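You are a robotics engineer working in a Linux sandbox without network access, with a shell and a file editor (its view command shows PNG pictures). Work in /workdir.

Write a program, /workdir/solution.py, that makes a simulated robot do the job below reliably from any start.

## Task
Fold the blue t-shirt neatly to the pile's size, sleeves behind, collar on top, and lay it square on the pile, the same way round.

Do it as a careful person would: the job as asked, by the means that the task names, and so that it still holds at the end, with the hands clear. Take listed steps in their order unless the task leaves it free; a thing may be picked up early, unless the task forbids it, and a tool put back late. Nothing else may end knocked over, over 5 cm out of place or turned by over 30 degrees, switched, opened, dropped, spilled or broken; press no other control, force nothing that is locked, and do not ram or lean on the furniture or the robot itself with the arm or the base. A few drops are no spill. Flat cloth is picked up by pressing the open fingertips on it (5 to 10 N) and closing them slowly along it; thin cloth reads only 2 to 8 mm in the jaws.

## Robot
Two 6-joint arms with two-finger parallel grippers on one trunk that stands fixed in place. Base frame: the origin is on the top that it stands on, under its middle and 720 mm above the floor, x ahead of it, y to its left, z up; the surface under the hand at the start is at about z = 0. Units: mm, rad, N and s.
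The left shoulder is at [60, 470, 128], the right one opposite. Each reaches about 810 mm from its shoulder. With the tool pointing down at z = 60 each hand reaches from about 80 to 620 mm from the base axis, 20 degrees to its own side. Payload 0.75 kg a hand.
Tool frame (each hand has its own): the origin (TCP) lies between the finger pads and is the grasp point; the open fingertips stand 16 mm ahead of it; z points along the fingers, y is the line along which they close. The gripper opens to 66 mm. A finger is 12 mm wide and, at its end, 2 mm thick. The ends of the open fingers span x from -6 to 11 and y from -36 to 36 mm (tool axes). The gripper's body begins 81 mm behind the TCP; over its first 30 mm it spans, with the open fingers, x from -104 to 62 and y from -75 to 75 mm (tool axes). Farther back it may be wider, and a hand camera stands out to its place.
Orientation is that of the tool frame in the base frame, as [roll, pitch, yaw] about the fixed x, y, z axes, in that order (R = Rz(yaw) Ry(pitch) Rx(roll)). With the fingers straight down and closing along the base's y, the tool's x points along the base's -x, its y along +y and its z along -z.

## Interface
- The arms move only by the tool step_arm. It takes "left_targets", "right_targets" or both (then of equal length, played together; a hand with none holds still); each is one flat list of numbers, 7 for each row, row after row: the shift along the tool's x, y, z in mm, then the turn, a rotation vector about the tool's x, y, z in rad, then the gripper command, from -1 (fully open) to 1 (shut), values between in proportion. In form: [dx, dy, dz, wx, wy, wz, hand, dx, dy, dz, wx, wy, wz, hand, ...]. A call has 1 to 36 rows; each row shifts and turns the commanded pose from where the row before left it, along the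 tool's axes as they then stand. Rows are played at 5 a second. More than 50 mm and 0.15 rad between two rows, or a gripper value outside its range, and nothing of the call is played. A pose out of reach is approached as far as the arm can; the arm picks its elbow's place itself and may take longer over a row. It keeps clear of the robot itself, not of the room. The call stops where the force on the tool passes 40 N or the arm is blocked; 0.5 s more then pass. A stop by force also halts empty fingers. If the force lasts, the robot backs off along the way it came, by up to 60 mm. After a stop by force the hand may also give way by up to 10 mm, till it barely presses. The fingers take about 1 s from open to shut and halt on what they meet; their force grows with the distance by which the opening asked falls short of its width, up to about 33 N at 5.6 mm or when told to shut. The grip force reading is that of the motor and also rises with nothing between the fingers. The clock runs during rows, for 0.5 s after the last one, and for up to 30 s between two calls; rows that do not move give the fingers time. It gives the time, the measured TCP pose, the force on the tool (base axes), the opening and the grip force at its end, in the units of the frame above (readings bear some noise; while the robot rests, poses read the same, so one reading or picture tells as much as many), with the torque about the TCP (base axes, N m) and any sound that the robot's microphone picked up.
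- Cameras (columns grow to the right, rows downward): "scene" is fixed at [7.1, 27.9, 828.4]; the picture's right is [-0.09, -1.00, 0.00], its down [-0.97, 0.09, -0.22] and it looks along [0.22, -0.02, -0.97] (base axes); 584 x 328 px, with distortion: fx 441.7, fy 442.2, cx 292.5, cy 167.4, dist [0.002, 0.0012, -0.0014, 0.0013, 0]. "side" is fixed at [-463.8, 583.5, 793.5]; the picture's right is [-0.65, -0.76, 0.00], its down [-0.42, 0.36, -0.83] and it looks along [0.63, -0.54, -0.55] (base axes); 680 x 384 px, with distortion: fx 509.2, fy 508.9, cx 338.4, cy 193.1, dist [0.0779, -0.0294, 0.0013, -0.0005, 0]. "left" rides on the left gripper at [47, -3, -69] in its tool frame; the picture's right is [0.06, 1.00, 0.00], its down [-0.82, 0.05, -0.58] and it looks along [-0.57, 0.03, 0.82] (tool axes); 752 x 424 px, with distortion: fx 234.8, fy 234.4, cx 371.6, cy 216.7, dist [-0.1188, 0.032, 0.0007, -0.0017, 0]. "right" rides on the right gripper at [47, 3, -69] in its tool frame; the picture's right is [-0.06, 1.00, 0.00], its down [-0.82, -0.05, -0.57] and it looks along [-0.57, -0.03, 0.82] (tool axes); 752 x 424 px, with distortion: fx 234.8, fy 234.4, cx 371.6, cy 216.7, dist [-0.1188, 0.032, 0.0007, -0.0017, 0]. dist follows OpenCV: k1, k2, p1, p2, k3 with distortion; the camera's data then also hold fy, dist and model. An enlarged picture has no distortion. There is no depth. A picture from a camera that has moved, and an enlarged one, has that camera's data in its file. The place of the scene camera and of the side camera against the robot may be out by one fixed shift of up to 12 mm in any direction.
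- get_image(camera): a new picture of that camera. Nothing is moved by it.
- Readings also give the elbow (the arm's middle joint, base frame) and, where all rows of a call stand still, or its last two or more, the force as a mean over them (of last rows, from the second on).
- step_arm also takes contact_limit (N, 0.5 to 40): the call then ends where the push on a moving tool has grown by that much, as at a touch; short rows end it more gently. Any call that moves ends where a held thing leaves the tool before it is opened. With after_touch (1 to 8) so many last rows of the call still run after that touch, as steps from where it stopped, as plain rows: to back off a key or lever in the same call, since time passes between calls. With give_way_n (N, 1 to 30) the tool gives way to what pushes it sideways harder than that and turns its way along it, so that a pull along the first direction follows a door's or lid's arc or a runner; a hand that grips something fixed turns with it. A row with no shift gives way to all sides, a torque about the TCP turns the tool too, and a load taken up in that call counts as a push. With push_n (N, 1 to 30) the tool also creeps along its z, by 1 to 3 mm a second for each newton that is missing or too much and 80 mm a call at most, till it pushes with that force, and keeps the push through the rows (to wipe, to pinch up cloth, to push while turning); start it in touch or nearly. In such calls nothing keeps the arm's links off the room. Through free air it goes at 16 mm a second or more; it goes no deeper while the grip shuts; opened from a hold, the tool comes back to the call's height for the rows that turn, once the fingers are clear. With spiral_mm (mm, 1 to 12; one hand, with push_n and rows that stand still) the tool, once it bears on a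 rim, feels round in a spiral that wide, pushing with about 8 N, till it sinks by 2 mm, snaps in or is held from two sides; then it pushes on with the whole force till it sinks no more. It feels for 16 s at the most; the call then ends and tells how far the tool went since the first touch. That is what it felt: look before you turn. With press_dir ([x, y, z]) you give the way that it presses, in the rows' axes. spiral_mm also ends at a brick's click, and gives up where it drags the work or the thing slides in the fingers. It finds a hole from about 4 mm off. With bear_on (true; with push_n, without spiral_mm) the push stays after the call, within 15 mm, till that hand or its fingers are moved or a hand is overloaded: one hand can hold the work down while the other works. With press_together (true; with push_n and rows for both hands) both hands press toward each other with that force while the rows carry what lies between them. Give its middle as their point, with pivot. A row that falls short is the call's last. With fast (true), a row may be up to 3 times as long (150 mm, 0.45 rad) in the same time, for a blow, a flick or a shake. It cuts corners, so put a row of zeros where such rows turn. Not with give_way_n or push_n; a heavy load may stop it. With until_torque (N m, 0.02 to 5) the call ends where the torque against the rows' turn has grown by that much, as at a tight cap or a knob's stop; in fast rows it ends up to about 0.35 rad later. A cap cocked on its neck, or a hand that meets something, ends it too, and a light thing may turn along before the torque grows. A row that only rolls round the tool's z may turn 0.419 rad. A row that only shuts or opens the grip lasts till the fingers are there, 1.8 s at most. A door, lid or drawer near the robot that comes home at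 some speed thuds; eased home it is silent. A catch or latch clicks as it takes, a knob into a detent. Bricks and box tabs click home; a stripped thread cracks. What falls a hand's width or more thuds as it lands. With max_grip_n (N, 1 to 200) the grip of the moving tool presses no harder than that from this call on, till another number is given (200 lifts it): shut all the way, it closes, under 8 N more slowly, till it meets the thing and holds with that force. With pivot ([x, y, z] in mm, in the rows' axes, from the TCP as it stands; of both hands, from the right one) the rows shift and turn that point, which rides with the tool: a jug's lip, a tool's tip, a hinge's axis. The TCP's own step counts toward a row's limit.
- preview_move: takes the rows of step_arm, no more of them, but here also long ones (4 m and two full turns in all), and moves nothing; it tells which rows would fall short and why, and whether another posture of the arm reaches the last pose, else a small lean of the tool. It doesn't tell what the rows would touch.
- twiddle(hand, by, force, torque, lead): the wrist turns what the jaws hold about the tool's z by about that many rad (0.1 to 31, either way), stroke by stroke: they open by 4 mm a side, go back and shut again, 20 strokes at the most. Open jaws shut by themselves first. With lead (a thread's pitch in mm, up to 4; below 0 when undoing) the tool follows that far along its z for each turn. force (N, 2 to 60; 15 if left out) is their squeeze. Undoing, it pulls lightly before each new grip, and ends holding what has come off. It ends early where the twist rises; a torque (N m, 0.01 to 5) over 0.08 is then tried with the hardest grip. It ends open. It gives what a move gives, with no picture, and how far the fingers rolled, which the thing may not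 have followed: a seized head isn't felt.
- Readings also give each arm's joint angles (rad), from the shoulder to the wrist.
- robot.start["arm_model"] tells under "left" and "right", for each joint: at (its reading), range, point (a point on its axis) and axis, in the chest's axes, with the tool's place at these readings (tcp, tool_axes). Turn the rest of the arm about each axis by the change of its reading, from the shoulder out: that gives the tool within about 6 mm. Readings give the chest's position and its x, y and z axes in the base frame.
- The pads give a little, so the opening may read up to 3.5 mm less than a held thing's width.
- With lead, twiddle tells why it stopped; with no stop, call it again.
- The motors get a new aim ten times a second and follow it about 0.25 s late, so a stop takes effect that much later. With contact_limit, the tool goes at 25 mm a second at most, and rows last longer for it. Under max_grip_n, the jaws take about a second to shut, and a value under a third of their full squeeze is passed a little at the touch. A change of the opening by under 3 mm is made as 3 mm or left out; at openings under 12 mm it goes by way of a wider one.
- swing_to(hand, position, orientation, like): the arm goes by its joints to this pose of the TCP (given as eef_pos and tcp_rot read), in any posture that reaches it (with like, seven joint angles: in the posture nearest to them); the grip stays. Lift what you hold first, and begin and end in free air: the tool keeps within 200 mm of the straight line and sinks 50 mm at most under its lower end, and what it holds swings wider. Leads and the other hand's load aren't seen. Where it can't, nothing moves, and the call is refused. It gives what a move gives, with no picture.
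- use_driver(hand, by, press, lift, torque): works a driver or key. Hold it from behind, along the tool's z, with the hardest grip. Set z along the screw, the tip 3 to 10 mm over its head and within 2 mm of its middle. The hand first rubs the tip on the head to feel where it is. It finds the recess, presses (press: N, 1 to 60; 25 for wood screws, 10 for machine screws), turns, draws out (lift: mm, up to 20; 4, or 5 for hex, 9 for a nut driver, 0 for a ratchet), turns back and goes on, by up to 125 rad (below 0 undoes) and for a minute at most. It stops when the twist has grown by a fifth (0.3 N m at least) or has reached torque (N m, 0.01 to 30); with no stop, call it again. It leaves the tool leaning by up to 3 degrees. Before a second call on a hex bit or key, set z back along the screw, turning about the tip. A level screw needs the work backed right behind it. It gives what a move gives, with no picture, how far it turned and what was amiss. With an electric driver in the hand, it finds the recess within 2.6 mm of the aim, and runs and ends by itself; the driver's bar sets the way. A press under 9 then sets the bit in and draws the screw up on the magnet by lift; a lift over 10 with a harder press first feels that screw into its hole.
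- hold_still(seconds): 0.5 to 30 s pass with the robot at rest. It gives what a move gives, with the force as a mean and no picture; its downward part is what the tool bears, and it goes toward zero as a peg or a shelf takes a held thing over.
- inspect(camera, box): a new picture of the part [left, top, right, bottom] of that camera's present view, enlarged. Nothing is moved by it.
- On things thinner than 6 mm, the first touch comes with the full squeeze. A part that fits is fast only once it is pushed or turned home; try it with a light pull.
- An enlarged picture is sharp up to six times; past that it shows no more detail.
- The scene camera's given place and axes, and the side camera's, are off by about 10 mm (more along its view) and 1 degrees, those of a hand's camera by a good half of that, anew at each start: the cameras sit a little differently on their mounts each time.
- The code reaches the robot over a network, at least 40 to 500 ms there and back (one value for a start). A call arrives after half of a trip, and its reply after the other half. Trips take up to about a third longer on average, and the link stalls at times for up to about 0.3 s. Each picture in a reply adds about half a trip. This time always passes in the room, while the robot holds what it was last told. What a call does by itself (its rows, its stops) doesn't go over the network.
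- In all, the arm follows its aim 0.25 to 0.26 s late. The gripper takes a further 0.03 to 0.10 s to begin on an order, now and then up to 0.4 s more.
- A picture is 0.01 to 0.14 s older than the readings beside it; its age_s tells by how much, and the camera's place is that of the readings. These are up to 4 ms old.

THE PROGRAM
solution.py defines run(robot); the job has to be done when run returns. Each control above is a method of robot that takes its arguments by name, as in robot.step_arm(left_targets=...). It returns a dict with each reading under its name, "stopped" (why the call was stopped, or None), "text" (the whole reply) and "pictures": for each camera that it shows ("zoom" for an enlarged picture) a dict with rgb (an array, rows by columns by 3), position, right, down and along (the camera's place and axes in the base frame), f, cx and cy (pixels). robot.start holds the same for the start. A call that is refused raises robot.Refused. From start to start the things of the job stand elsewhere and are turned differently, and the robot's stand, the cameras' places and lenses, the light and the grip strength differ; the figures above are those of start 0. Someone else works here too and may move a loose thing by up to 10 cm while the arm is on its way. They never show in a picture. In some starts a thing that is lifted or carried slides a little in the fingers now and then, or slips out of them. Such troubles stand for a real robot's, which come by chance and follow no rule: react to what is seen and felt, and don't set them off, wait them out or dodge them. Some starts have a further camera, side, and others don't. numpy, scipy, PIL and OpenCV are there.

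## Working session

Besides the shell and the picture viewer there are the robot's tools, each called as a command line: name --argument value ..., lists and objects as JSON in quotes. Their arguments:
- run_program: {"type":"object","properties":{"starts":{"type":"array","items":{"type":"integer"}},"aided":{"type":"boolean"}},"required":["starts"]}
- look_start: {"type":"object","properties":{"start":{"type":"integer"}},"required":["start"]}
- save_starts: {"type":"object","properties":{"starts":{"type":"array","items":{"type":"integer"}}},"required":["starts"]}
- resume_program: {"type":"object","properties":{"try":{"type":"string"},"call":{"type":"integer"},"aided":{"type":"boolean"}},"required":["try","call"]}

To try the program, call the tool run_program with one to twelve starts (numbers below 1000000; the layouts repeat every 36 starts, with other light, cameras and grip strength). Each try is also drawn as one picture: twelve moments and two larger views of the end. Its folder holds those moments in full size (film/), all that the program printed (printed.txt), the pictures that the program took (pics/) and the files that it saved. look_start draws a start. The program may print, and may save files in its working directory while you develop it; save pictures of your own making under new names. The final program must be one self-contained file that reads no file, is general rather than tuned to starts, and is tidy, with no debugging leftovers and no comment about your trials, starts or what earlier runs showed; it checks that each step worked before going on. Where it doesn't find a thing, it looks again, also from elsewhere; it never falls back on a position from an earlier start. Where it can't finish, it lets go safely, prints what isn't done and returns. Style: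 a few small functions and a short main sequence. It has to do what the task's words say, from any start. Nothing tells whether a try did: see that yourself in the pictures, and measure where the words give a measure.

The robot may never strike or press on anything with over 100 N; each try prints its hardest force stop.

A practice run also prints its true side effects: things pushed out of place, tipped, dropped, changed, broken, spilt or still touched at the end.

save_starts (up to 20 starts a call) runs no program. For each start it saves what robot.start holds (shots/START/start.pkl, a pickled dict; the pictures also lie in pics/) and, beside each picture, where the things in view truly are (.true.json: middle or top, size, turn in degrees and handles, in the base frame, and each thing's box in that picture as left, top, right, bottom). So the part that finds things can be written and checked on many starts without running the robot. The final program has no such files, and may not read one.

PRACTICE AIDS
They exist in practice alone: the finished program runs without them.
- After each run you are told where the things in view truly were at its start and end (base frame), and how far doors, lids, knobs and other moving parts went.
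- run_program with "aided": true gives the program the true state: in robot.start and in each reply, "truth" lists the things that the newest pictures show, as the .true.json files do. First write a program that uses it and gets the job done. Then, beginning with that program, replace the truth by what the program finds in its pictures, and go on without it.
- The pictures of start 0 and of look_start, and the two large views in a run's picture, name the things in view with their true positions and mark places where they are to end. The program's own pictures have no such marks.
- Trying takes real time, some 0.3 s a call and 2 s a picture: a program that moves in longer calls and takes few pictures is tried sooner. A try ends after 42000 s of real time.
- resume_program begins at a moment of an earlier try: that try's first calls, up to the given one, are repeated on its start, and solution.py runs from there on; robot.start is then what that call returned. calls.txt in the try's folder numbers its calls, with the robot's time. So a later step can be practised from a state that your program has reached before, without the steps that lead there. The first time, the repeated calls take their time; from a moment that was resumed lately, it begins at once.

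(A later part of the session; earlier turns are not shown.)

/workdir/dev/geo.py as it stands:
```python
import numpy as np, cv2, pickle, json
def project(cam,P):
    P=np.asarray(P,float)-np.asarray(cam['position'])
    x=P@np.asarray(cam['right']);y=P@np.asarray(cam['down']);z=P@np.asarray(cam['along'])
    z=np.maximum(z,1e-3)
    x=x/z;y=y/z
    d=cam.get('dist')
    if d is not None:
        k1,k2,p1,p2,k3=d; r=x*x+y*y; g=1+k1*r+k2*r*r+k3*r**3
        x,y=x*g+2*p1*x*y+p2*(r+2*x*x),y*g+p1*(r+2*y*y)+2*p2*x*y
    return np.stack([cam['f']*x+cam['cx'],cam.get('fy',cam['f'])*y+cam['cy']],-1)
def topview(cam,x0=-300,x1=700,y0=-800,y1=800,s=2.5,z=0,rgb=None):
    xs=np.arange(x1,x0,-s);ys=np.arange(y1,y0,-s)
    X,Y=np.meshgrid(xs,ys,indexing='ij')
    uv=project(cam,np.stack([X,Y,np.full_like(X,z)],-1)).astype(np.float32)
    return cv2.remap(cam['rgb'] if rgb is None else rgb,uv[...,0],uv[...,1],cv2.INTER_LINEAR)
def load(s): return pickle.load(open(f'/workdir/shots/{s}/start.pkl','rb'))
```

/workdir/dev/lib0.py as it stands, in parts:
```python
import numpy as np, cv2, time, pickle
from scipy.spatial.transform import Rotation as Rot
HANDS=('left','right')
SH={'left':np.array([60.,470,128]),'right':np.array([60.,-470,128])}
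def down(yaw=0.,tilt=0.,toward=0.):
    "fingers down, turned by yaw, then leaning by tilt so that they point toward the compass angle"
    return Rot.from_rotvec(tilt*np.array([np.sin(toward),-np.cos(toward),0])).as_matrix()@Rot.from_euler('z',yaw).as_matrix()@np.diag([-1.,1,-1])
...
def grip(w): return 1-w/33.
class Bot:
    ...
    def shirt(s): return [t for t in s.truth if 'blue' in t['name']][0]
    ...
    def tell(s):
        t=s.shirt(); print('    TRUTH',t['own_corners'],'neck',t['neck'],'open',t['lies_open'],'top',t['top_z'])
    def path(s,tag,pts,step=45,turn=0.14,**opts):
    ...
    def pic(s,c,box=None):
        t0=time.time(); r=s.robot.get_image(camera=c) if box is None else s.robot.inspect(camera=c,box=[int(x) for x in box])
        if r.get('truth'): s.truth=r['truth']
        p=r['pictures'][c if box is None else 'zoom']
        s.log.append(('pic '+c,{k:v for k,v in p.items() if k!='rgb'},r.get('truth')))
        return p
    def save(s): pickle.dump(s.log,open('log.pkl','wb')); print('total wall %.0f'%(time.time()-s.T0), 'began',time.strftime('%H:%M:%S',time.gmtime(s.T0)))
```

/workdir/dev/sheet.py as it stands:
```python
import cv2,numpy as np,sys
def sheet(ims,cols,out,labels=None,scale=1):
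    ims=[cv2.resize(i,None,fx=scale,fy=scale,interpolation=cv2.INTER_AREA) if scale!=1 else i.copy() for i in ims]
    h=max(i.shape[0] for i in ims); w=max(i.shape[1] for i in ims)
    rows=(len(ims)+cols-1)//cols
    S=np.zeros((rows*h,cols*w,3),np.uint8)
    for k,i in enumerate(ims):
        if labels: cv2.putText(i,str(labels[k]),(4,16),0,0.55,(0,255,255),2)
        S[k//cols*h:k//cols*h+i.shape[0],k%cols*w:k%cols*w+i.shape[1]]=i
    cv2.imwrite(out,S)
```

run_program --starts '[0,3,9]' --aided true

```text
start 0: the program ran to its end; ended at 80 s after 65 calls; force stops 9, the hardest at 55 N; side effects: none; picture: runs/004_start0/film.png
truly, at the start (base frame, mm): blue t-shirt middle [229.0, 65.0, 25.0], its own corners (two of the hem, then the upper outer ends) [[196.0, 89.0, 2.0], [222.0, 31.0, 39.0], [220.0, -44.0, 18.0], [208.0, 180.0, 1.0]], the middle of its top edge [329.0, -20.0, 5.0], 23% lying open; folded t-shirt middle [280.0, -223.0, 31.0], turned -78.0 degrees; folded t-shirt middle [290.0, -211.0, 10.0], turned -81.0 degrees
truly, at the end (base frame, mm): blue t-shirt middle [229.0, 65.0, 25.0], its own corners (two of the hem, then the upper outer ends) [[196.0, 89.0, 2.0], [222.0, 31.0, 39.0], [220.0, -44.0, 18.0], [208.0, 180.0, 1.0]], the middle of its top edge [329.0, -20.0, 5.0], 23% lying open; folded t-shirt middle [280.0, -223.0, 31.0], turned -78.0 degrees; folded t-shirt middle [290.0, -211.0, 10.0], turned -81.0 degrees
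54 N
press wall 1 clock 71.9 
    l cmd [330. 300.   5.] off [ 1.7 -0.9 11.5] rot [ 0.1 -0.4 -0.3] F [-5.5, 3.3, 36.1] w 31.0 gf 3
    TEXT stops so far: 5, the hardest at 54 N
press wall 1 clock 72.8 stopped in row 2 (left hand): the force on the tool passed its limit at 51 N (the readings
    l cmd [330. 300.   0.] off [ 1.7 -0.6 16.6] rot [ 0.1 -0.5 -0.2] F [1.7, -0.5, 4.8] w 30.4 gf 1
    TEXT stops so far: 6, the hardest at 54 N stopped in row 2 (left hand): the force on the tool passed its limit at 51 N (the readings are from after the stop); the commanded pose is now the measured one
press wall 1 clock 74.0 stopped in row 2 (left hand): the force on the tool passed its limit at 55 N (the readings
    l cmd [330. 300.  -5.] off [ 1.6 -0.3 21.9] rot [-0.5 -0.7  0.2] F [-5.1, 2.9, 0.6] w 30.0 gf 0
    TEXT stops so far: 7, the hardest at 55 N stopped in row 2 (left hand): the force on the tool passed its limit at 55 N (the readings are from after the stop); the commanded pose is now the measured one
press wall 1 clock 75.2 stopped in row 2 (left hand): the force on the tool passed its limit at 49 N (the readings
    l cmd [330. 300. -10.] off [ 1.8 -0.3 26.9] rot [-0.3 -0.2  0.9] F [1.6, 0.5, 4.5] w 30.4 gf 1
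    TEXT stops so far: 8, the hardest at 55 N stopped in row 2 (left hand): the force on the tool passed its limit at 49 N (the readings are from after the stop); the commanded pose is now the measured one
press wall 1 clock 76.2 stopped in row 2 (left hand): the force on the tool passed its limit at 50 N (the readings
    l cmd [330. 300. -15.] off [ 1.1  0.3 32.3] rot [-0.3 -0.3  0.1] F [-6.4, 4.2, 0.6] w 30.0 gf 0
    TEXT stops so far: 9, the hardest at 55 N stopped in row 2 (left hand): the force on the tool passed its limit at 50 N (the readings are from after the stop); the commanded pose is now the measured one
press wall 1 clock 77.2 
    l cmd [330. 300.  10.] off [ 1.1 -0.1  7.1] rot [ 0.  -0.   0.1] F [-6.7, 3.3, 23.2] w 30.8 gf 3
    TEXT stops so far: 9, the hardest at 55 N
press wall 1 clock 78.2 
    l cmd [330. 300.  30.] off [-1.6  1.4 -6.1] rot [0.6 1.  0. ] F [0.5, 0.6, -7.8] w 30.0 gf 0
    TEXT stops so far: 9, the hardest at 55 N
park wall 1 clock 80.2 
    l cmd [300. 480. 280.] off [-0.3 -1.3 -6.9] rot [-0.4  0.6  0.2] F [1.3, -1.2, -6.6] w 66.0 gf 0
    r cmd [ 300. -480.  280.] off [-1.7 -1.7 -1.9] rot [1.1 0.2 0. ] F [0.3, -0.3, 0.0] w 66.0 gf 0
    TEXT stops so far: 9, the hardest at 55 N
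total wall 61 began 20:20:34

start 3: the program ran to its end; ended at 90 s after 65 calls; force stops 9, the hardest at 70 N; side effects: none; picture: runs/004_start3/film.png
truly, at the start (base frame, mm): blue t-shirt middle [216.0, 14.0, 25.0], its own corners (two of the hem, then the upper outer ends) [[185.0, 40.0, 2.0], [207.0, -20.0, 39.0], [200.0, -94.0, 18.0], [203.0, 130.0, 1.0]], the middle of its top edge [310.0, -77.0, 5.0], 22% lying open; folded t-shirt middle [188.0, -274.0, 31.0], turned -100.0 degrees; folded t-shirt middle [198.0, -277.0, 10.0], turned -103.0 degrees
truly, at the end (base frame, mm): blue t-shirt middle [216.0, 14.0, 25.0], its own corners (two of the hem, then the upper outer ends) [[185.0, 40.0, 2.0], [207.0, -20.0, 39.0], [200.0, -94.0, 18.0], [203.0, 130.0, 1.0]], the middle of its top edge [310.0, -77.0, 5.0], 22% lying open; folded t-shirt middle [188.0, -274.0, 31.0], turned -100.0 degrees; folded t-shirt middle [198.0, -277.0, 10.0], turned -103.0 degrees
 N
press wall 1 clock 80.1 
    l cmd [330. 300.   5.] off [ 2.2 -0.1 11.1] rot [ 0.  -0.4  0.1] F [-6.6, 3.2, 37.5] w 29.9 gf 0
    TEXT stops so far: 5, the hardest at 70 N
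press wall 1 clock 81.1 stopped in row 2 (left hand): the force on the tool passed its limit at 53 N (the readings
    l cmd [330. 300.   0.] off [ 2.2 -0.3 16.4] rot [ 0.  -0.5  0.1] F [-3.3, 1.4, 1.0] w 30.6 gf 2
    TEXT stops so far: 6, the hardest at 70 N stopped in row 2 (left hand): the force on the tool passed its limit at 53 N (the readings are from after the stop); the commanded pose is now the measured one
press wall 1 clock 82.8 stopped in row 2 (left hand): the force on the tool passed its limit at 48 N (the readings
    l cmd [330. 300.  -5.] off [ 2.1 -0.5 21.4] rot [-0.1 -0.4 -0. ] F [-2.8, 3.0, 1.2] w 30.6 gf 2
    TEXT stops so far: 7, the hardest at 70 N stopped in row 2 (left hand): the force on the tool passed its limit at 48 N (the readings are from after the stop); the commanded pose is now the measured one
press wall 1 clock 84.0 stopped in row 2 (left hand): the force on the tool passed its limit at 48 N (the readings
    l cmd [330. 300. -10.] off [ 2.1 -0.4 26.5] rot [ 0.  -0.3  0. ] F [-2.4, 2.5, 1.3] w 30.2 gf 0
    TEXT stops so far: 8, the hardest at 70 N stopped in row 2 (left hand): the force on the tool passed its limit at 48 N (the readings are from after the stop); the commanded pose is now the measured one
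press wall 1 clock 85.2 stopped in row 2 (left hand): the force on the tool passed its limit at 49 N (the readings
    l cmd [330. 300. -15.] off [ 2.  -0.5 31.5] rot [ 0.  -0.3  0.3] F [-3.6, 1.6, -0.8] w 30.2 gf 0
    TEXT stops so far: 9, the hardest at 70 N stopped in row 2 (left hand): the force on the tool passed its limit at 49 N (the readings are from after the stop); the commanded pose is now the measured one
press wall 1 clock 86.3 
    l cmd [330. 300.  10.] off [ 1.9 -0.6  6.3] rot [-0.1 -0.2  0.1] F [0.8, 1.3, 17.8] w 30.2 gf 1
    TEXT stops so far: 9, the hardest at 70 N
press wall 1 clock 87.4 
    l cmd [330. 300.  30.] off [-3.   1.9 -6.5] rot [0.7 0.9 0.1] F [1.7, 0.0, -8.3] w 29.9 gf 0
    TEXT stops so far: 9, the hardest at 70 N
park wall 1 clock 89.6 
    l cmd [300. 480. 280.] off [ 1.   0.2 -6.5] rot [-0.3  0.5  0.2] F [2.8, -0.2, -4.9] w 65.9 gf 0
    r cmd [ 300. -480.  280.] off [ 0.2 -0.3 -0.7] rot [1.  0.2 0. ] F [-1.1, 0.2, -0.3] w 65.9 gf 0
    TEXT stops so far: 9, the hardest at 70 N
total wall 67 began 20:20:35

start 9: the program ran to its end; ended at 83 s after 65 calls; force stops 8, the hardest at 55 N; side effects: none; picture: runs/004_start9/film.png
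truly, at the start (base frame, mm): blue t-shirt middle [189.0, -71.0, 25.0], its own corners (two of the hem, then the upper outer ends) [[225.0, -91.0, 2.0], [192.0, -36.0, 39.0], [183.0, 38.0, 18.0], [225.0, -182.0, 1.0]], the middle of its top edge [79.0, -1.0, 5.0], 23% lying open; folded t-shirt middle [170.0, 185.0, 31.0], turned 89.0 degrees; folded t-shirt middle [160.0, 183.0, 10.0], turned 87.0 degrees
truly, at the end (base frame, mm): blue t-shirt middle [189.0, -71.0, 25.0], its own corners (two of the hem, then the upper outer ends) [[225.0, -91.0, 2.0], [192.0, -36.0, 39.0], [183.0, 38.0, 18.0], [225.0, -182.0, 1.0]], the middle of its top edge [79.0, -1.0, 5.0], 23% lying open; folded t-shirt middle [170.0, 185.0, 31.0], turned 89.0 degrees; folded t-shirt middle [160.0, 183.0, 10.0], turned 87.0 degrees
 74.6 
    r cmd [ 330. -300.    5.] off [ 1.6  2.1 11.7] rot [ 0.3 -0.7  0.8] F [-6.8, -3.1, 37.8] w 28.8 gf 0
    TEXT stops so far: 4, the hardest at 55 N
press wall 1 clock 75.6 stopped in row 2 (right hand): the force on the tool passed its limit at 50 N (the reading
    r cmd [ 330. -300.    0.] off [ 1.7  1.9 17.1] rot [ 0.3 -0.8  1.1] F [1.4, 0.2, 5.8] w 29.4 gf 0
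    TEXT stops so far: 5, the hardest at 55 N stopped in row 2 (right hand): the force on the tool passed its limit at 50 N (the readings are from after the stop); the commanded pose is now the measured one
press wall 1 clock 77.0 stopped in row 2 (right hand): the force on the tool passed its limit at 48 N (the reading
    r cmd [ 330. -300.   -5.] off [ 1.9  1.9 22.1] rot [ 0.4 -0.7  1.1] F [1.5, 0.5, 5.6] w 29.4 gf 0
    TEXT stops so far: 6, the hardest at 55 N stopped in row 2 (right hand): the force on the tool passed its limit at 48 N (the readings are from after the stop); the commanded pose is now the measured one
press wall 1 clock 78.1 stopped in row 2 (right hand): the force on the tool passed its limit at 48 N (the reading
    r cmd [ 330. -300.  -10.] off [ 2.   1.9 27.1] rot [ 0.4 -0.7  0.9] F [2.6, 0.1, 6.1] w 29.4 gf 0
    TEXT stops so far: 7, the hardest at 55 N stopped in row 2 (right hand): the force on the tool passed its limit at 48 N (the readings are from after the stop); the commanded pose is now the measured one
press wall 1 clock 79.1 stopped in row 2 (right hand): the force on the tool passed its limit at 49 N (the reading
    r cmd [ 330. -300.  -15.] off [ 2.1  2.8 32.1] rot [ 0.3 -0.6  0.4] F [1.9, 0.8, 4.6] w 30.0 gf 0
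    TEXT stops so far: 8, the hardest at 55 N stopped in row 2 (right hand): the force on the tool passed its limit at 49 N (the readings are from after the stop); the commanded pose is now the measured one
press wall 1 clock 80.3 
    r cmd [ 330. -300.   10.] off [1.9 2.7 7.2] rot [ 0.4 -0.7  0. ] F [-3.0, 0.6, 18.9] w 30.2 gf 1
    TEXT stops so far: 8, the hardest at 55 N
press wall 1 clock 81.3 
    r cmd [ 330. -300.   30.] off [-3.3 -1.2 -6. ] rot [-0.5  1.   0.1] F [0.1, 0.0, -9.0] w 30.0 gf 0
    TEXT stops so far: 8, the hardest at 55 N
park wall 1 clock 83.3 
    l cmd [300. 480. 280.] off [-1.1 -0.1  0.1] rot [-0.9  0.  -0.2] F [-0.7, 0.1, -0.5] w 65.9 gf 0
    r cmd [ 300. -480.  280.] off [-1.5  0.7 -7.1] rot [0.6 0.8 0.2] F [0.1, 0.6, -5.3] w 65.9 gf 0
    TEXT stops so far: 8, the hardest at 55 N
total wall 65 began 20:20:35
```

```bash
cd /workdir/runs; ls; tail -n1 00[4-6]*/printed.txt
```

```text
003_start0
004_start0
004_start3
004_start9
==> 004_start0/printed.txt <==
total wall 61 began 20:20:34

==> 004_start3/printed.txt <==
total wall 67 began 20:20:35

==> 004_start9/printed.txt <==
total wall 65 began 20:20:35
```

```bash
cd /workdir/dev; grep -v TEXT ../runs/004_start0/printed.txt | cut -c1-130 | sed -n '4,30p;58,80p'; python3 -c "
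from geo import *
from sheet import *
import glob
def lp(f):
    c=json.load(open(f[:-4]+'.json')); c['rgb']=cv2.imread(f); return c
for s in (0,9):
    fs=sorted(glob.glob(f'../runs/004_start{s}/pics/*.png'))[4:]
    ims=[]
    for f in fs[:13]:
        t=topview(lp(f),-150,600,-620,620,2.8).copy()
        tr=json.load(open(f'../shots/{s}/pics/000_scene.true.json'))['things']
        def px(p): return (int((620-p[1])/2.8),int((600-p[0])/2.8))
        for p,r in (((0,0),45),((60,470),100),((60,-470),100)): cv2.circle(t,px(p),int(r/2.8),(0,0,255),1)
        for p in tr[0]['corners']: cv2.circle(t,px(p),2,(0,0,255),-1)
        ims.append(t)
    sheet(ims,4,f'../view/cal{s}.png',[f.split('/')[-1] for f in fs])
"
```

```text
view wall 2 clock 5.4 
    l cmd [200.  60. 330.] off [-1.6 -0.6  0.4] rot [ 0.2 -0.  -0.3] F [-5.7, 16.3, -13.6] w 66.0 gf 0
view wall 1 clock 7.1 
    l cmd [200. 250. 330.] off [-0.3 -1.5  0.9] rot [ 0.1 -0.1  0.1] F [4.1, -7.2, 8.3] w 66.0 gf 0
view wall 1 clock 8.8 
    l cmd [330. 100. 250.] off [-2.5  2.8  0.3] rot [0.3 0.  0.1] F [-9.8, 13.6, -8.4] w 66.0 gf 0
view wall 1 clock 11.4 
    l cmd [220. 150. 330.] off [ 2.1 -2.7 -3. ] rot [ 0.4 -0.   0.5] F [5.9, -11.9, 6.5] w 66.0 gf 0
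view wall 2 clock 14.2 
    l cmd [200. 200. 520.] off [ 0.3 -0.3 -4.7] rot [ 0.8  0.3 -0. ] F [1.0, -0.1, -7.6] w 66.0 gf 0
view wall 1 clock 17.1 
    l cmd [200. 200. 520.] off [-1.8  0.9  0.4] rot [ 0.1 -0.5 -0. ] F [3.6, -4.6, 13.0] w 66.0 gf 0
park wall 1 clock 20.3 
    l cmd [300. 480. 280.] off [-1.1 -0.8  2.9] rot [-1.1 -0.4  0.3] F [1.6, -0.5, 5.2] w 66.0 gf 0
view wall 2 clock 22.9 
    r cmd [200. -60. 330.] off [-2.1 -3.5  0.4] rot [0.1 0.  0.1] F [-6.1, -15.6, -13.4] w 66.0 gf 0
view wall 1 clock 24.7 
    r cmd [ 200. -250.  330.] off [-0.3 -0.3  0.9] rot [ 0.4 -0.3 -0.3] F [4.5, 6.1, 7.1] w 66.0 gf 0
view wall 1 clock 26.5 
    r cmd [ 330. -100.  250.] off [-1.3 -2.8  1.9] rot [ 0.1 -0.  -0.2] F [-10.7, -13.8, -9.5] w 66.0 gf 0
view wall 2 clock 29.1 
    r cmd [ 220. -150.  330.] off [ 2.3  0.8 -2.3] rot [ 0.1  0.  -0.3] F [6.6, 13.3, 7.9] w 66.0 gf 0
view wall 2 clock 31.9 
    r cmd [ 200. -200.  520.] off [-0.1 -2.1 -3.7] rot [-0.4  0.5  0.3] F [0.4, -0.9, -8.0] w 66.0 gf 0
view wall 2 clock 34.8 
    r cmd [ 200. -200.  520.] off [-0.8 -3.  -0.9] rot [-0.2 -0.2  0.3] F [1.5, 3.7, 5.8] w 66.0 gf 0
park wall 2 clock 38.0 
press wall 1 clock 61.4 stopped in row 2 (left hand): the force on the tool passed its limit at 48 N (the readings
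    l cmd [330. 420.   0.] off [ 2.7 -1.7 17.1] rot [-0.1 -0.3  0.8] F [2.1, -0.6, 5.3] w 30.0 gf 0
press wall 1 clock 62.6 stopped in row 2 (left hand): the force on the tool passed its limit at 49 N (the readings
    l cmd [330. 420.  -5.] off [ 2.6 -1.6 22.3] rot [ 0.  -0.6  0.3] F [-4.8, 0.6, 0.2] w 30.0 gf 0
press wall 1 clock 63.6 stopped in row 2 (left hand): the force on the tool passed its limit at 54 N (the readings
    l cmd [330. 420. -10.] off [ 2.8 -1.3 27.4] rot [-0.3 -0.3  1.2] F [-4.7, 1.1, 0.0] w 29.8 gf 0
press wall 1 clock 64.7 stopped in row 2 (left hand): the force on the tool passed its limit at 53 N (the readings
    l cmd [330. 420. -15.] off [ 3.  -1.1 32.2] rot [-0.2 -0.4  0.8] F [-4.5, 2.0, 1.4] w 29.8 gf 0
press wall 1 clock 65.7 
    l cmd [330. 420.  10.] off [ 2.9 -1.3  7. ] rot [-0.1 -0.3 -0. ] F [-2.1, 0.2, 24.5] w 30.0 gf 0
press wall 1 clock 66.7 
    l cmd [330. 420.  30.] off [-4.5  0.  -5.8] rot [ 0.2  1.3 -0.3] F [-0.2, 0.9, -9.4] w 30.0 gf 0
over wall 1 clock 67.9 
    l cmd [330. 300.  50.] off [-2.6  2.5 -1. ] rot [ 0.5  0.1 -0.5] F [-7.2, 4.5, -1.8] w 30.0 gf 0
press wall 1 clock 68.9 
    l cmd [330. 300.  20.] off [ 2.  -0.6  2.6] rot [ 0.2 -0.3 -0.4] F [2.1, -0.9, 5.7] w 30.0 gf 0
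press wall 1 clock 69.9 
    l cmd [330. 300.  15.] off [ 2.1 -0.6  2.9] rot [ 0.2 -0.3 -0.4] F [2.4, -0.3, 5.5] w 30.0 gf 0
press wall 1 clock 70.9 
    l cmd [330. 300.  10.] off [ 1.8 -0.6  6.5] rot [ 0.2 -0.3 -0.3] F [-2.8, 1.4, 19.2] w 30.4 gf 2
press wall 1 clock 71.9 
    l cmd [330. 300.   5.] off [ 1.7 -0.9 11.5] rot [ 0.1 -0.4 -0.3] F [-5.5, 3.3, 36.1] w 31.0 gf 3
press wall 1 clock 72.8 stopped in row 2 (left hand): the force on the tool passed its limit at 51 N (the readings
```

View /workdir/view/cal0.png

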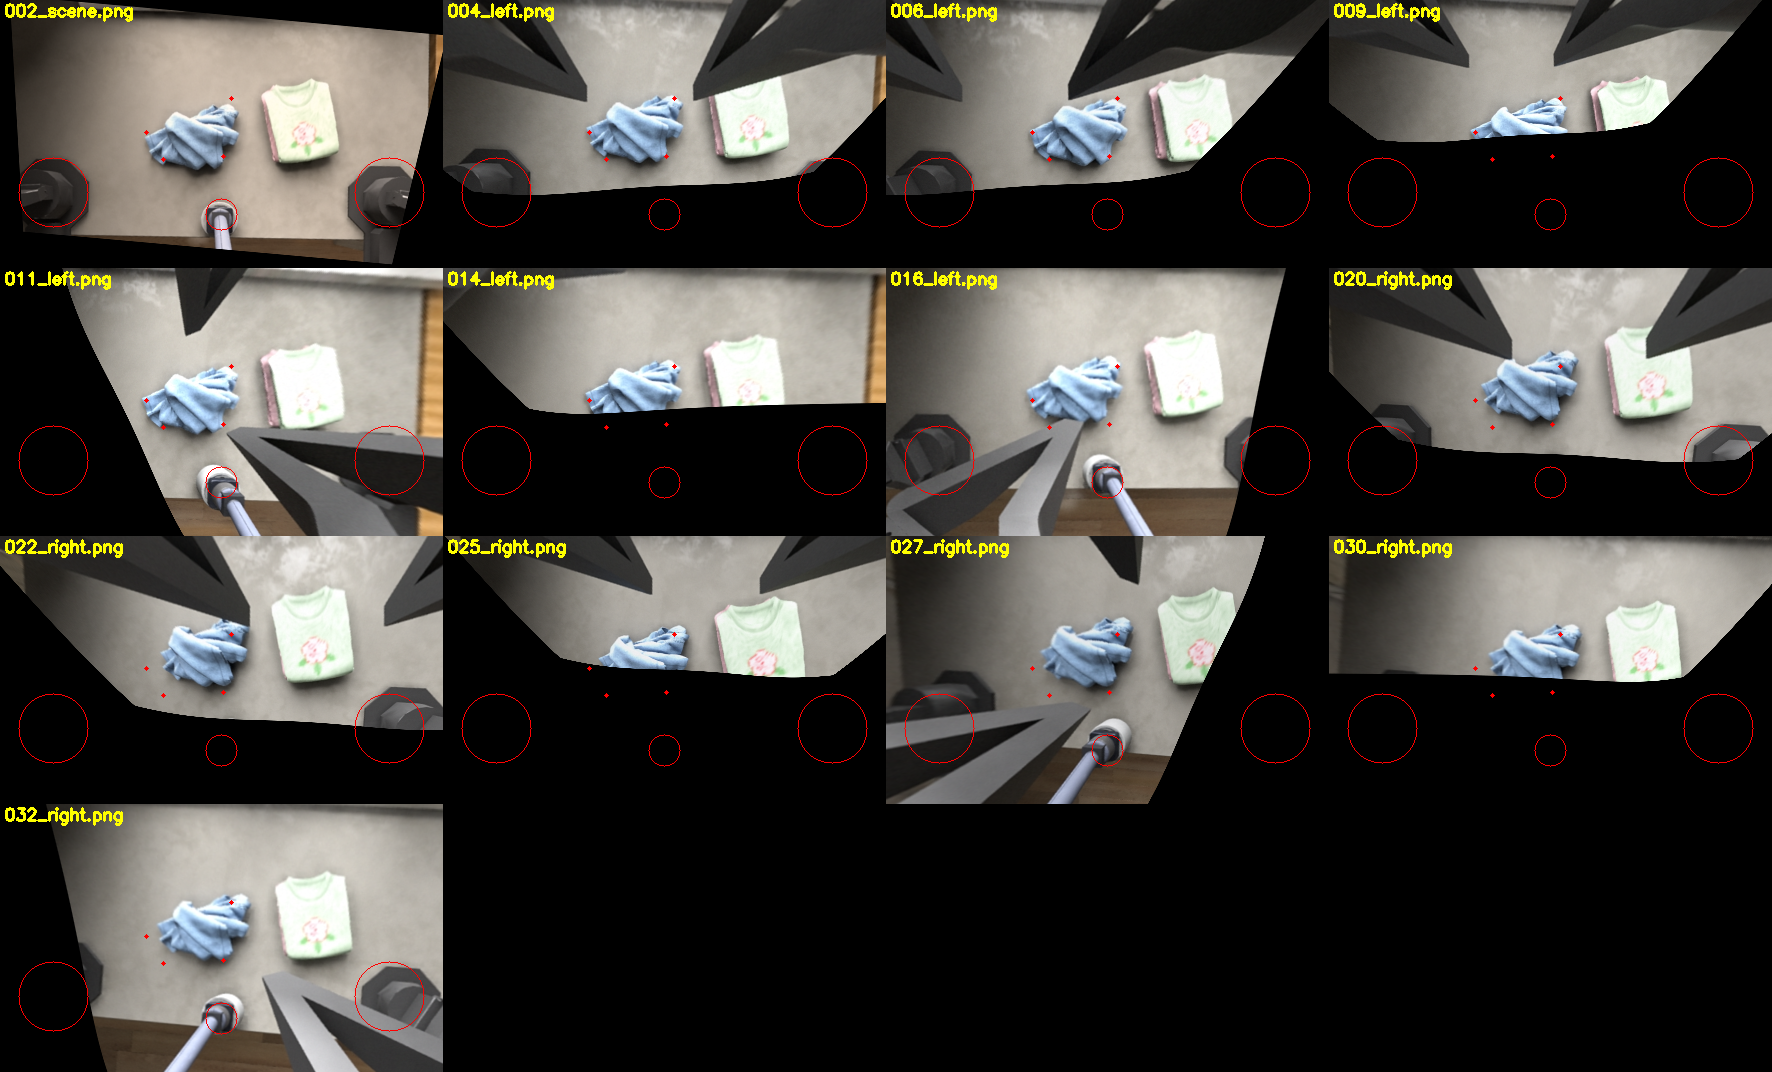

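```bash
cd /workdir/dev; python3 -c "
from geo import *
from sheet import *
import glob
ims=[];lab=[]
for s in (0,9):
    fs=sorted(glob.glob(f'../runs/004_start{s}/pics/*.png'))[17:21]
    ims+=[cv2.imread(f) for f in fs]; lab+=[f[-14:] for f in fs]
sheet(ims,2,f'../view/a.png',lab)
"
```

```text
(no output)
```

View /workdir/view/a.png

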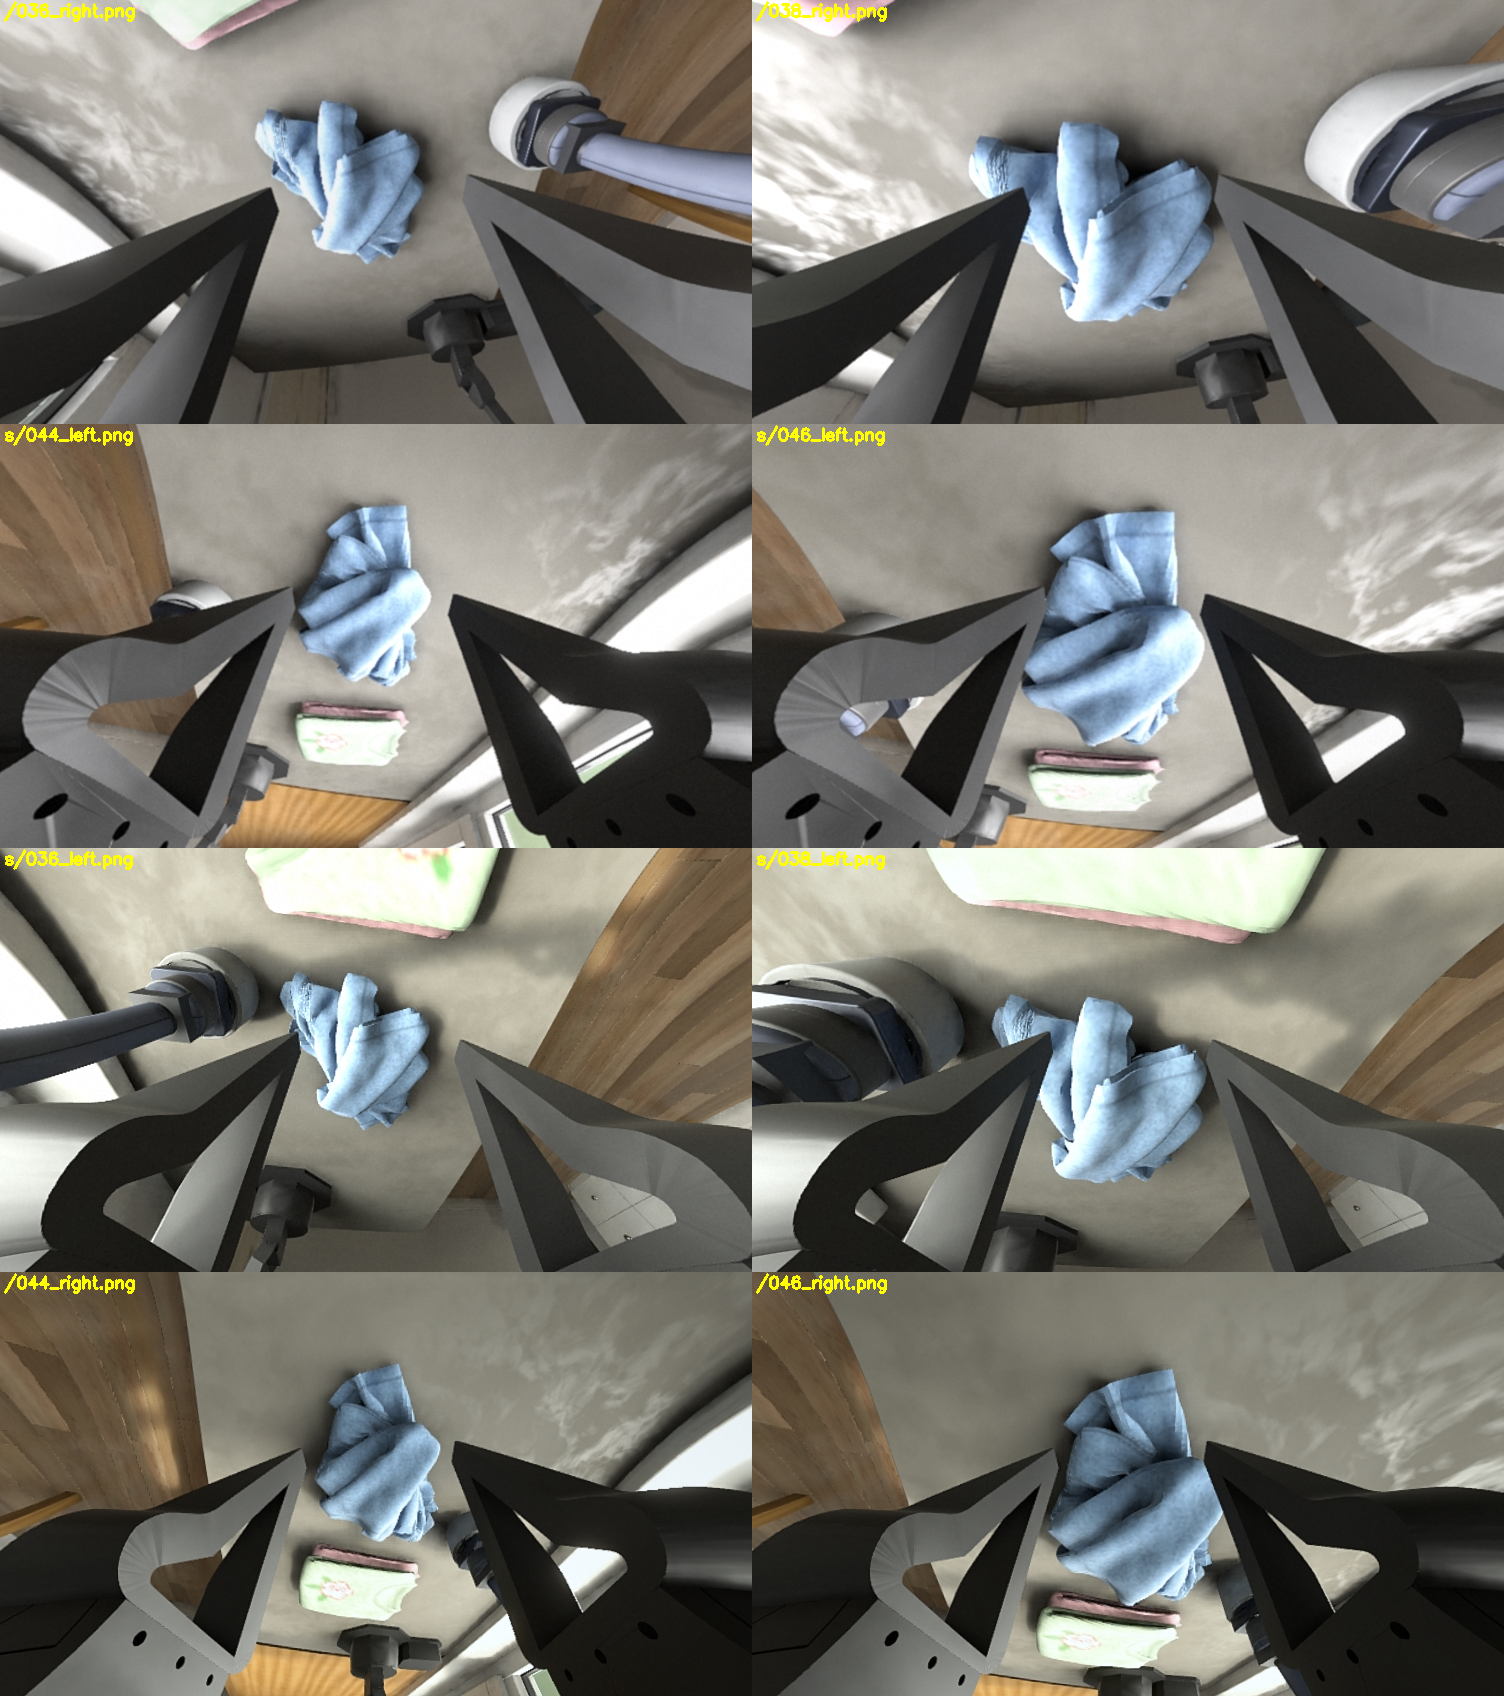

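```bash
cd /workdir/dev; python3 - <<'E'
s=open('lib0.py').read()
s=s.replace("import numpy as np, cv2, time, pickle","import numpy as np, cv2, time, pickle\n_LOG=open('log.txt','w')\ndef print(*a):\n    _LOG.write(' '.join(map(str,a))+'\\n'); _LOG.flush()")
open('lib0.py','w').write(s)
E
cat > e3.py <<'E'
def run(robot):
    b=Bot(robot); t=b.shirt(); A,B=np.array(t['own_corners'][2:]); c=np.array(t['centre'])
    pile=[x for x in b.truth if 'folded' in x['name']]; sg=1 if B[1]>A[1] else -1
    ex=(B-A); ex[2]=0; ex/=np.linalg.norm(ex); ey=np.array([-ex[1],ex[0],0])
    G={}
    # sleeve A: narrow tube; sleeve B: flat
    PA=A+ex*8-ey*14; PB=B+ex*6-ey*10
    for P,u,w in ((PA,-ex,50),(PB,ex,44)):
        h='left' if P[1]>c[1] else 'right'; a=np.arctan2(-u[1],-u[0]); G[h]=(P,down(a,0.3,a),w)
    b.path('over',[{h:([200,SH[h][1]*0.55,260],down(),-1) for h in HANDS},{h:([*G[h][0][:2],200],G[h][1],grip(G[h][2])) for h in HANDS},{h:([*G[h][0][:2],90],None,None) for h in HANDS}])
    for h in HANDS: b.pic(h)
    b.path('down',[{h:([*G[h][0][:2],30],None,None) for h in HANDS},dict(step=6,**{h:([*G[h][0][:2],14],None,None) for h in HANDS})])
    for h in HANDS: b.pic(h)
    b.path('close',[{h:(None,None,1) for h in HANDS}])
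    for h in HANDS: b.pic(h)
    b.tell()
    X,Y=270,sg*60
    def hold(half,z,tilt,g=1,x=X): return {h:([x,Y+s*half,z],down(-s*np.pi/2,tilt,-s*np.pi/2),g) for h,s in (('left',1),('right',-1))}
    b.path('lift',[dict(step=25,**{h:([*G[h][0][:2],100],None,None) for h in HANDS}),hold(160,300,0.6),hold(210,520,1.0)])
    for cam in ('scene','side'): b.pic(cam)
    b.tell()
    b.path('spread',[dict(step=15,**hold(240,520,1.0))]); b.tell()
    for cam in ('scene','side','left','right'): b.pic(cam)
    b.path('spread',[dict(step=10,**hold(260,520,1.0))]); b.tell()
    for cam in ('scene','side'): b.pic(cam)
    b.tell()
    b.save()
E
cat lib0.py e3.py > ../solution.py
```

```text
(no output)
```

run_program --starts '[0,1,2,3,4,6,8,9,10,14,20,26]' --aided true

```text
start 0: the program ran to its end; ended at 20 s after 20 calls; force stops 0; side effects: stamped tee is still touched; picture: runs/005_start0/film.png
truly, at the start (base frame, mm): blue t-shirt middle [229.0, 65.0, 25.0], its own corners (two of the hem, then the upper outer ends) [[196.0, 89.0, 2.0], [222.0, 31.0, 39.0], [220.0, -44.0, 18.0], [208.0, 180.0, 1.0]], the middle of its top edge [329.0, -20.0, 5.0], 23% lying open; folded t-shirt middle [280.0, -223.0, 31.0], turned -78.0 degrees; folded t-shirt middle [290.0, -211.0, 10.0], turned -81.0 degrees
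truly, at the end (base frame, mm): blue t-shirt middle [257.0, 62.0, 449.0], its own corners (two of the hem, then the upper outer ends) [[267.0, 207.0, 256.0], [242.0, -72.0, 250.0], [262.0, -198.0, 515.0], [263.0, 298.0, 516.0]], the middle of its top edge [273.0, 40.0, 470.0], 15% lying open

start 1: the program ran to its end; ended at 22 s after 20 calls; force stops 0; side effects: stamped tee is still touched; picture: runs/005_start1/film.png
truly, at the start (base frame, mm): blue t-shirt middle [262.0, 71.0, 25.0], its own corners (two of the hem, then the upper outer ends) [[223.0, 80.0, 2.0], [270.0, 37.0, 39.0], [299.0, -32.0, 18.0], [197.0, 168.0, 1.0]], the middle of its top edge [388.0, 35.0, 5.0], 22% lying open; folded t-shirt middle [222.0, -250.0, 31.0], turned -65.0 degrees; folded t-shirt middle [229.0, -244.0, 10.0], turned -68.0 degrees
truly, at the end (base frame, mm): blue t-shirt middle [264.0, 71.0, 430.0], its own corners (two of the hem, then the upper outer ends) [[273.0, 222.0, 243.0], [253.0, -55.0, 223.0], [274.0, -188.0, 498.0], [266.0, 295.0, 504.0]], the middle of its top edge [299.0, 48.0, 455.0], 17% lying open

start 2: the program ran to its end; ended at 31 s after 20 calls; force stops 0; side effects: stamped tee is still touched; picture: runs/005_start2/film.png
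truly, at the start (base frame, mm): blue t-shirt middle [245.0, 20.0, 25.0], its own corners (two of the hem, then the upper outer ends) [[205.0, 24.0, 2.0], [257.0, -13.0, 39.0], [294.0, -79.0, 18.0], [169.0, 108.0, 1.0]], the middle of its top edge [375.0, -3.0, 5.0], 22% lying open; folded t-shirt middle [219.0, -260.0, 31.0], turned -80.0 degrees; folded t-shirt middle [230.0, -248.0, 10.0], turned -83.0 degrees
truly, at the end (base frame, mm): blue t-shirt middle [260.0, 86.0, 445.0], its own corners (two of the hem, then the upper outer ends) [[262.0, 246.0, 267.0], [250.0, -28.0, 245.0], [269.0, -196.0, 511.0], [264.0, 304.0, 509.0]], the middle of its top edge [288.0, 48.0, 453.0], 17% lying open

start 3: the program ran to its end; ended at 23 s after 20 calls; force stops 0; side effects: stamped tee is still touched; picture: runs/005_start3/film.png
truly, at the start (base frame, mm): blue t-shirt middle [216.0, 14.0, 25.0], its own corners (two of the hem, then the upper outer ends) [[185.0, 40.0, 2.0], [207.0, -20.0, 39.0], [200.0, -94.0, 18.0], [203.0, 130.0, 1.0]], the middle of its top edge [310.0, -77.0, 5.0], 22% lying open; folded t-shirt middle [188.0, -274.0, 31.0], turned -100.0 degrees; folded t-shirt middle [198.0, -277.0, 10.0], turned -103.0 degrees
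truly, at the end (base frame, mm): blue t-shirt middle [257.0, 69.0, 443.0], its own corners (two of the hem, then the upper outer ends) [[265.0, 230.0, 250.0], [246.0, -64.0, 240.0], [264.0, -198.0, 509.0], [262.0, 300.0, 512.0]], the middle of its top edge [280.0, 46.0, 464.0], 15% lying open

start 4: the program ran to its end; ended at 22 s after 20 calls; force stops 0; side effects: stamped tee is still touched; picture: runs/005_start4/film.png
truly, at the start (base frame, mm): blue t-shirt middle [202.0, -61.0, 25.0], its own corners (two of the hem, then the upper outer ends) [[240.0, -75.0, 2.0], [199.0, -27.0, 39.0], [178.0, 46.0, 18.0], [255.0, -166.0, 1.0]], the middle of its top edge [82.0, -9.0, 5.0], 22% lying open; folded t-shirt middle [163.0, 210.0, 31.0], turned 91.0 degrees
truly, at the end (base frame, mm): blue t-shirt middle [269.0, 148.0, 271.0], its own corners (two of the hem, then the upper outer ends) [[308.0, 122.0, 31.0], [311.0, 110.0, 195.0], [272.0, 198.0, 526.0], [217.0, 117.0, 82.0]], the middle of its top edge [249.0, 227.0, 316.0], 11% lying open

start 6: the program ran to its end; ended at 21 s after 20 calls; force stops 0; side effects: stamped tee is still touched; picture: runs/005_start6/film.png
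truly, at the start (base frame, mm): blue t-shirt middle [249.0, 71.0, 25.0], its own corners (two of the hem, then the upper outer ends) [[211.0, 84.0, 2.0], [254.0, 37.0, 38.0], [274.0, -36.0, 18.0], [193.0, 174.0, 1.0]], the middle of its top edge [371.0, 23.0, 5.0], 23% lying open; folded t-shirt middle [192.0, -247.0, 31.0], turned -81.0 degrees; folded t-shirt middle [203.0, -236.0, 10.0], turned -84.0 degrees
truly, at the end (base frame, mm): blue t-shirt middle [273.0, -153.0, 274.0], its own corners (two of the hem, then the upper outer ends) [[239.0, -143.0, 38.0], [192.0, -135.0, 202.0], [274.0, -194.0, 503.0], [299.0, -145.0, 77.0]], the middle of its top edge [255.0, -229.0, 320.0], 10% lying open

start 8: the program ran to its end; ended at 22 s after 20 calls; force stops 0; side effects: stamped tee is still touched; picture: runs/005_start8/film.png
truly, at the start (base frame, mm): blue t-shirt middle [259.0, 81.0, 25.0], its own corners (two of the hem, then the upper outer ends) [[220.0, 91.0, 2.0], [266.0, 47.0, 39.0], [295.0, -22.0, 18.0], [194.0, 179.0, 1.0]], the middle of its top edge [385.0, 43.0, 5.0], 23% lying open; folded t-shirt middle [224.0, -260.0, 31.0], turned -60.0 degrees; folded t-shirt middle [229.0, -255.0, 10.0], turned -62.0 degrees
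truly, at the end (base frame, mm): blue t-shirt middle [260.0, -171.0, 329.0], its own corners (two of the hem, then the upper outer ends) [[220.0, -129.0, 79.0], [260.0, -174.0, 232.0], [271.0, -198.0, 505.0], [326.0, -193.0, 184.0]], the middle of its top edge [253.0, -227.0, 413.0], 10% lying open

start 9: the program ran to its end; ended at 17 s after 20 calls; force stops 0; side effects: stamped tee is still touched; picture: runs/005_start9/film.png
truly, at the start (base frame, mm): blue t-shirt middle [189.0, -71.0, 25.0], its own corners (two of the hem, then the upper outer ends) [[225.0, -91.0, 2.0], [192.0, -36.0, 39.0], [183.0, 38.0, 18.0], [225.0, -182.0, 1.0]], the middle of its top edge [79.0, -1.0, 5.0], 23% lying open; folded t-shirt middle [170.0, 185.0, 31.0], turned 89.0 degrees; folded t-shirt middle [160.0, 183.0, 10.0], turned 87.0 degrees
truly, at the end (base frame, mm): blue t-shirt middle [270.0, -81.0, 446.0], its own corners (two of the hem, then the upper outer ends) [[268.0, -238.0, 266.0], [282.0, 37.0, 248.0], [267.0, 191.0, 509.0], [263.0, -302.0, 504.0]], the middle of its top edge [234.0, -43.0, 460.0], 17% lying open

start 10: the program ran to its end; ended at 24 s after 20 calls; force stops 0; side effects: stamped tee is still touched; picture: runs/005_start10/film.png
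truly, at the start (base frame, mm): blue t-shirt middle [193.0, -71.0, 25.0], its own corners (two of the hem, then the upper outer ends) [[223.0, -99.0, 2.0], [204.0, -38.0, 39.0], [212.0, 36.0, 18.0], [203.0, -188.0, 1.0]], the middle of its top edge [102.0, 23.0, 5.0], 23% lying open; folded t-shirt middle [231.0, 267.0, 31.0], turned 85.0 degrees; folded t-shirt middle [221.0, 268.0, 10.0], turned 82.0 degrees
truly, at the end (base frame, mm): blue t-shirt middle [270.0, -81.0, 448.0], its own corners (two of the hem, then the upper outer ends) [[265.0, -239.0, 267.0], [283.0, 40.0, 249.0], [266.0, 186.0, 511.0], [260.0, -300.0, 509.0]], the middle of its top edge [254.0, -45.0, 453.0], 15% lying open

start 14: the program ran to its end; ended at 20 s after 20 calls; force stops 0; side effects: stamped tee is still touched; picture: runs/005_start14/film.png
truly, at the start (base frame, mm): blue t-shirt middle [200.0, 67.0, 25.0], its own corners (two of the hem, then the upper outer ends) [[171.0, 96.0, 2.0], [188.0, 34.0, 38.0], [176.0, -40.0, 18.0], [196.0, 184.0, 1.0]], the middle of its top edge [287.0, -31.0, 5.0], 22% lying open; folded t-shirt middle [169.0, -223.0, 31.0], turned -71.0 degrees; folded t-shirt middle [178.0, -213.0, 10.0], turned -73.0 degrees
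truly, at the end (base frame, mm): blue t-shirt middle [260.0, -108.0, 286.0], its own corners (two of the hem, then the upper outer ends) [[264.0, -98.0, 41.0], [249.0, -143.0, 197.0], [275.0, -203.0, 501.0], [269.0, -11.0, 108.0]], the middle of its top edge [306.0, -173.0, 310.0], 15% lying open

start 20: the program ran to its end; ended at 16 s after 20 calls; force stops 2, the hardest at 40 N; side effects: stamped tee is still touched; picture: runs/005_start20/film.png
truly, at the start (base frame, mm): blue t-shirt middle [230.0, -15.0, 25.0], its own corners (two of the hem, then the upper outer ends) [[266.0, -33.0, 2.0], [231.0, 20.0, 39.0], [221.0, 94.0, 18.0], [269.0, -125.0, 1.0]], the middle of its top edge [117.0, 52.0, 5.0], 23% lying open; folded t-shirt middle [230.0, 285.0, 31.0], turned 103.0 degrees; folded t-shirt middle [220.0, 273.0, 10.0], turned 101.0 degrees
truly, at the end (base frame, mm): blue t-shirt middle [254.0, -69.0, 418.0], its own corners (two of the hem, then the upper outer ends) [[250.0, -231.0, 228.0], [245.0, 75.0, 223.0], [259.0, 145.0, 490.0], [250.0, -272.0, 516.0]], the middle of its top edge [229.0, -42.0, 405.0], 15% lying open

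start 26: the program ran to its end; ended at 28 s after 20 calls; force stops 0; side effects: stamped tee is still touched; picture: runs/005_start26/film.png
truly, at the start (base frame, mm): blue t-shirt middle [175.0, -92.0, 25.0], its own corners (two of the hem, then the upper outer ends) [[206.0, -119.0, 2.0], [185.0, -59.0, 39.0], [193.0, 16.0, 18.0], [186.0, -209.0, 1.0]], the middle of its top edge [82.0, 0.0, 5.0], 22% lying open; folded t-shirt middle [235.0, 181.0, 31.0], turned 83.0 degrees; folded t-shirt middle [225.0, 184.0, 10.0], turned 81.0 degrees
truly, at the end (base frame, mm): blue t-shirt middle [274.0, -66.0, 447.0], its own corners (two of the hem, then the upper outer ends) [[278.0, -217.0, 262.0], [286.0, 62.0, 258.0], [268.0, 201.0, 502.0], [266.0, -294.0, 504.0]], the middle of its top edge [268.0, -33.0, 454.0], 15% lying open
```

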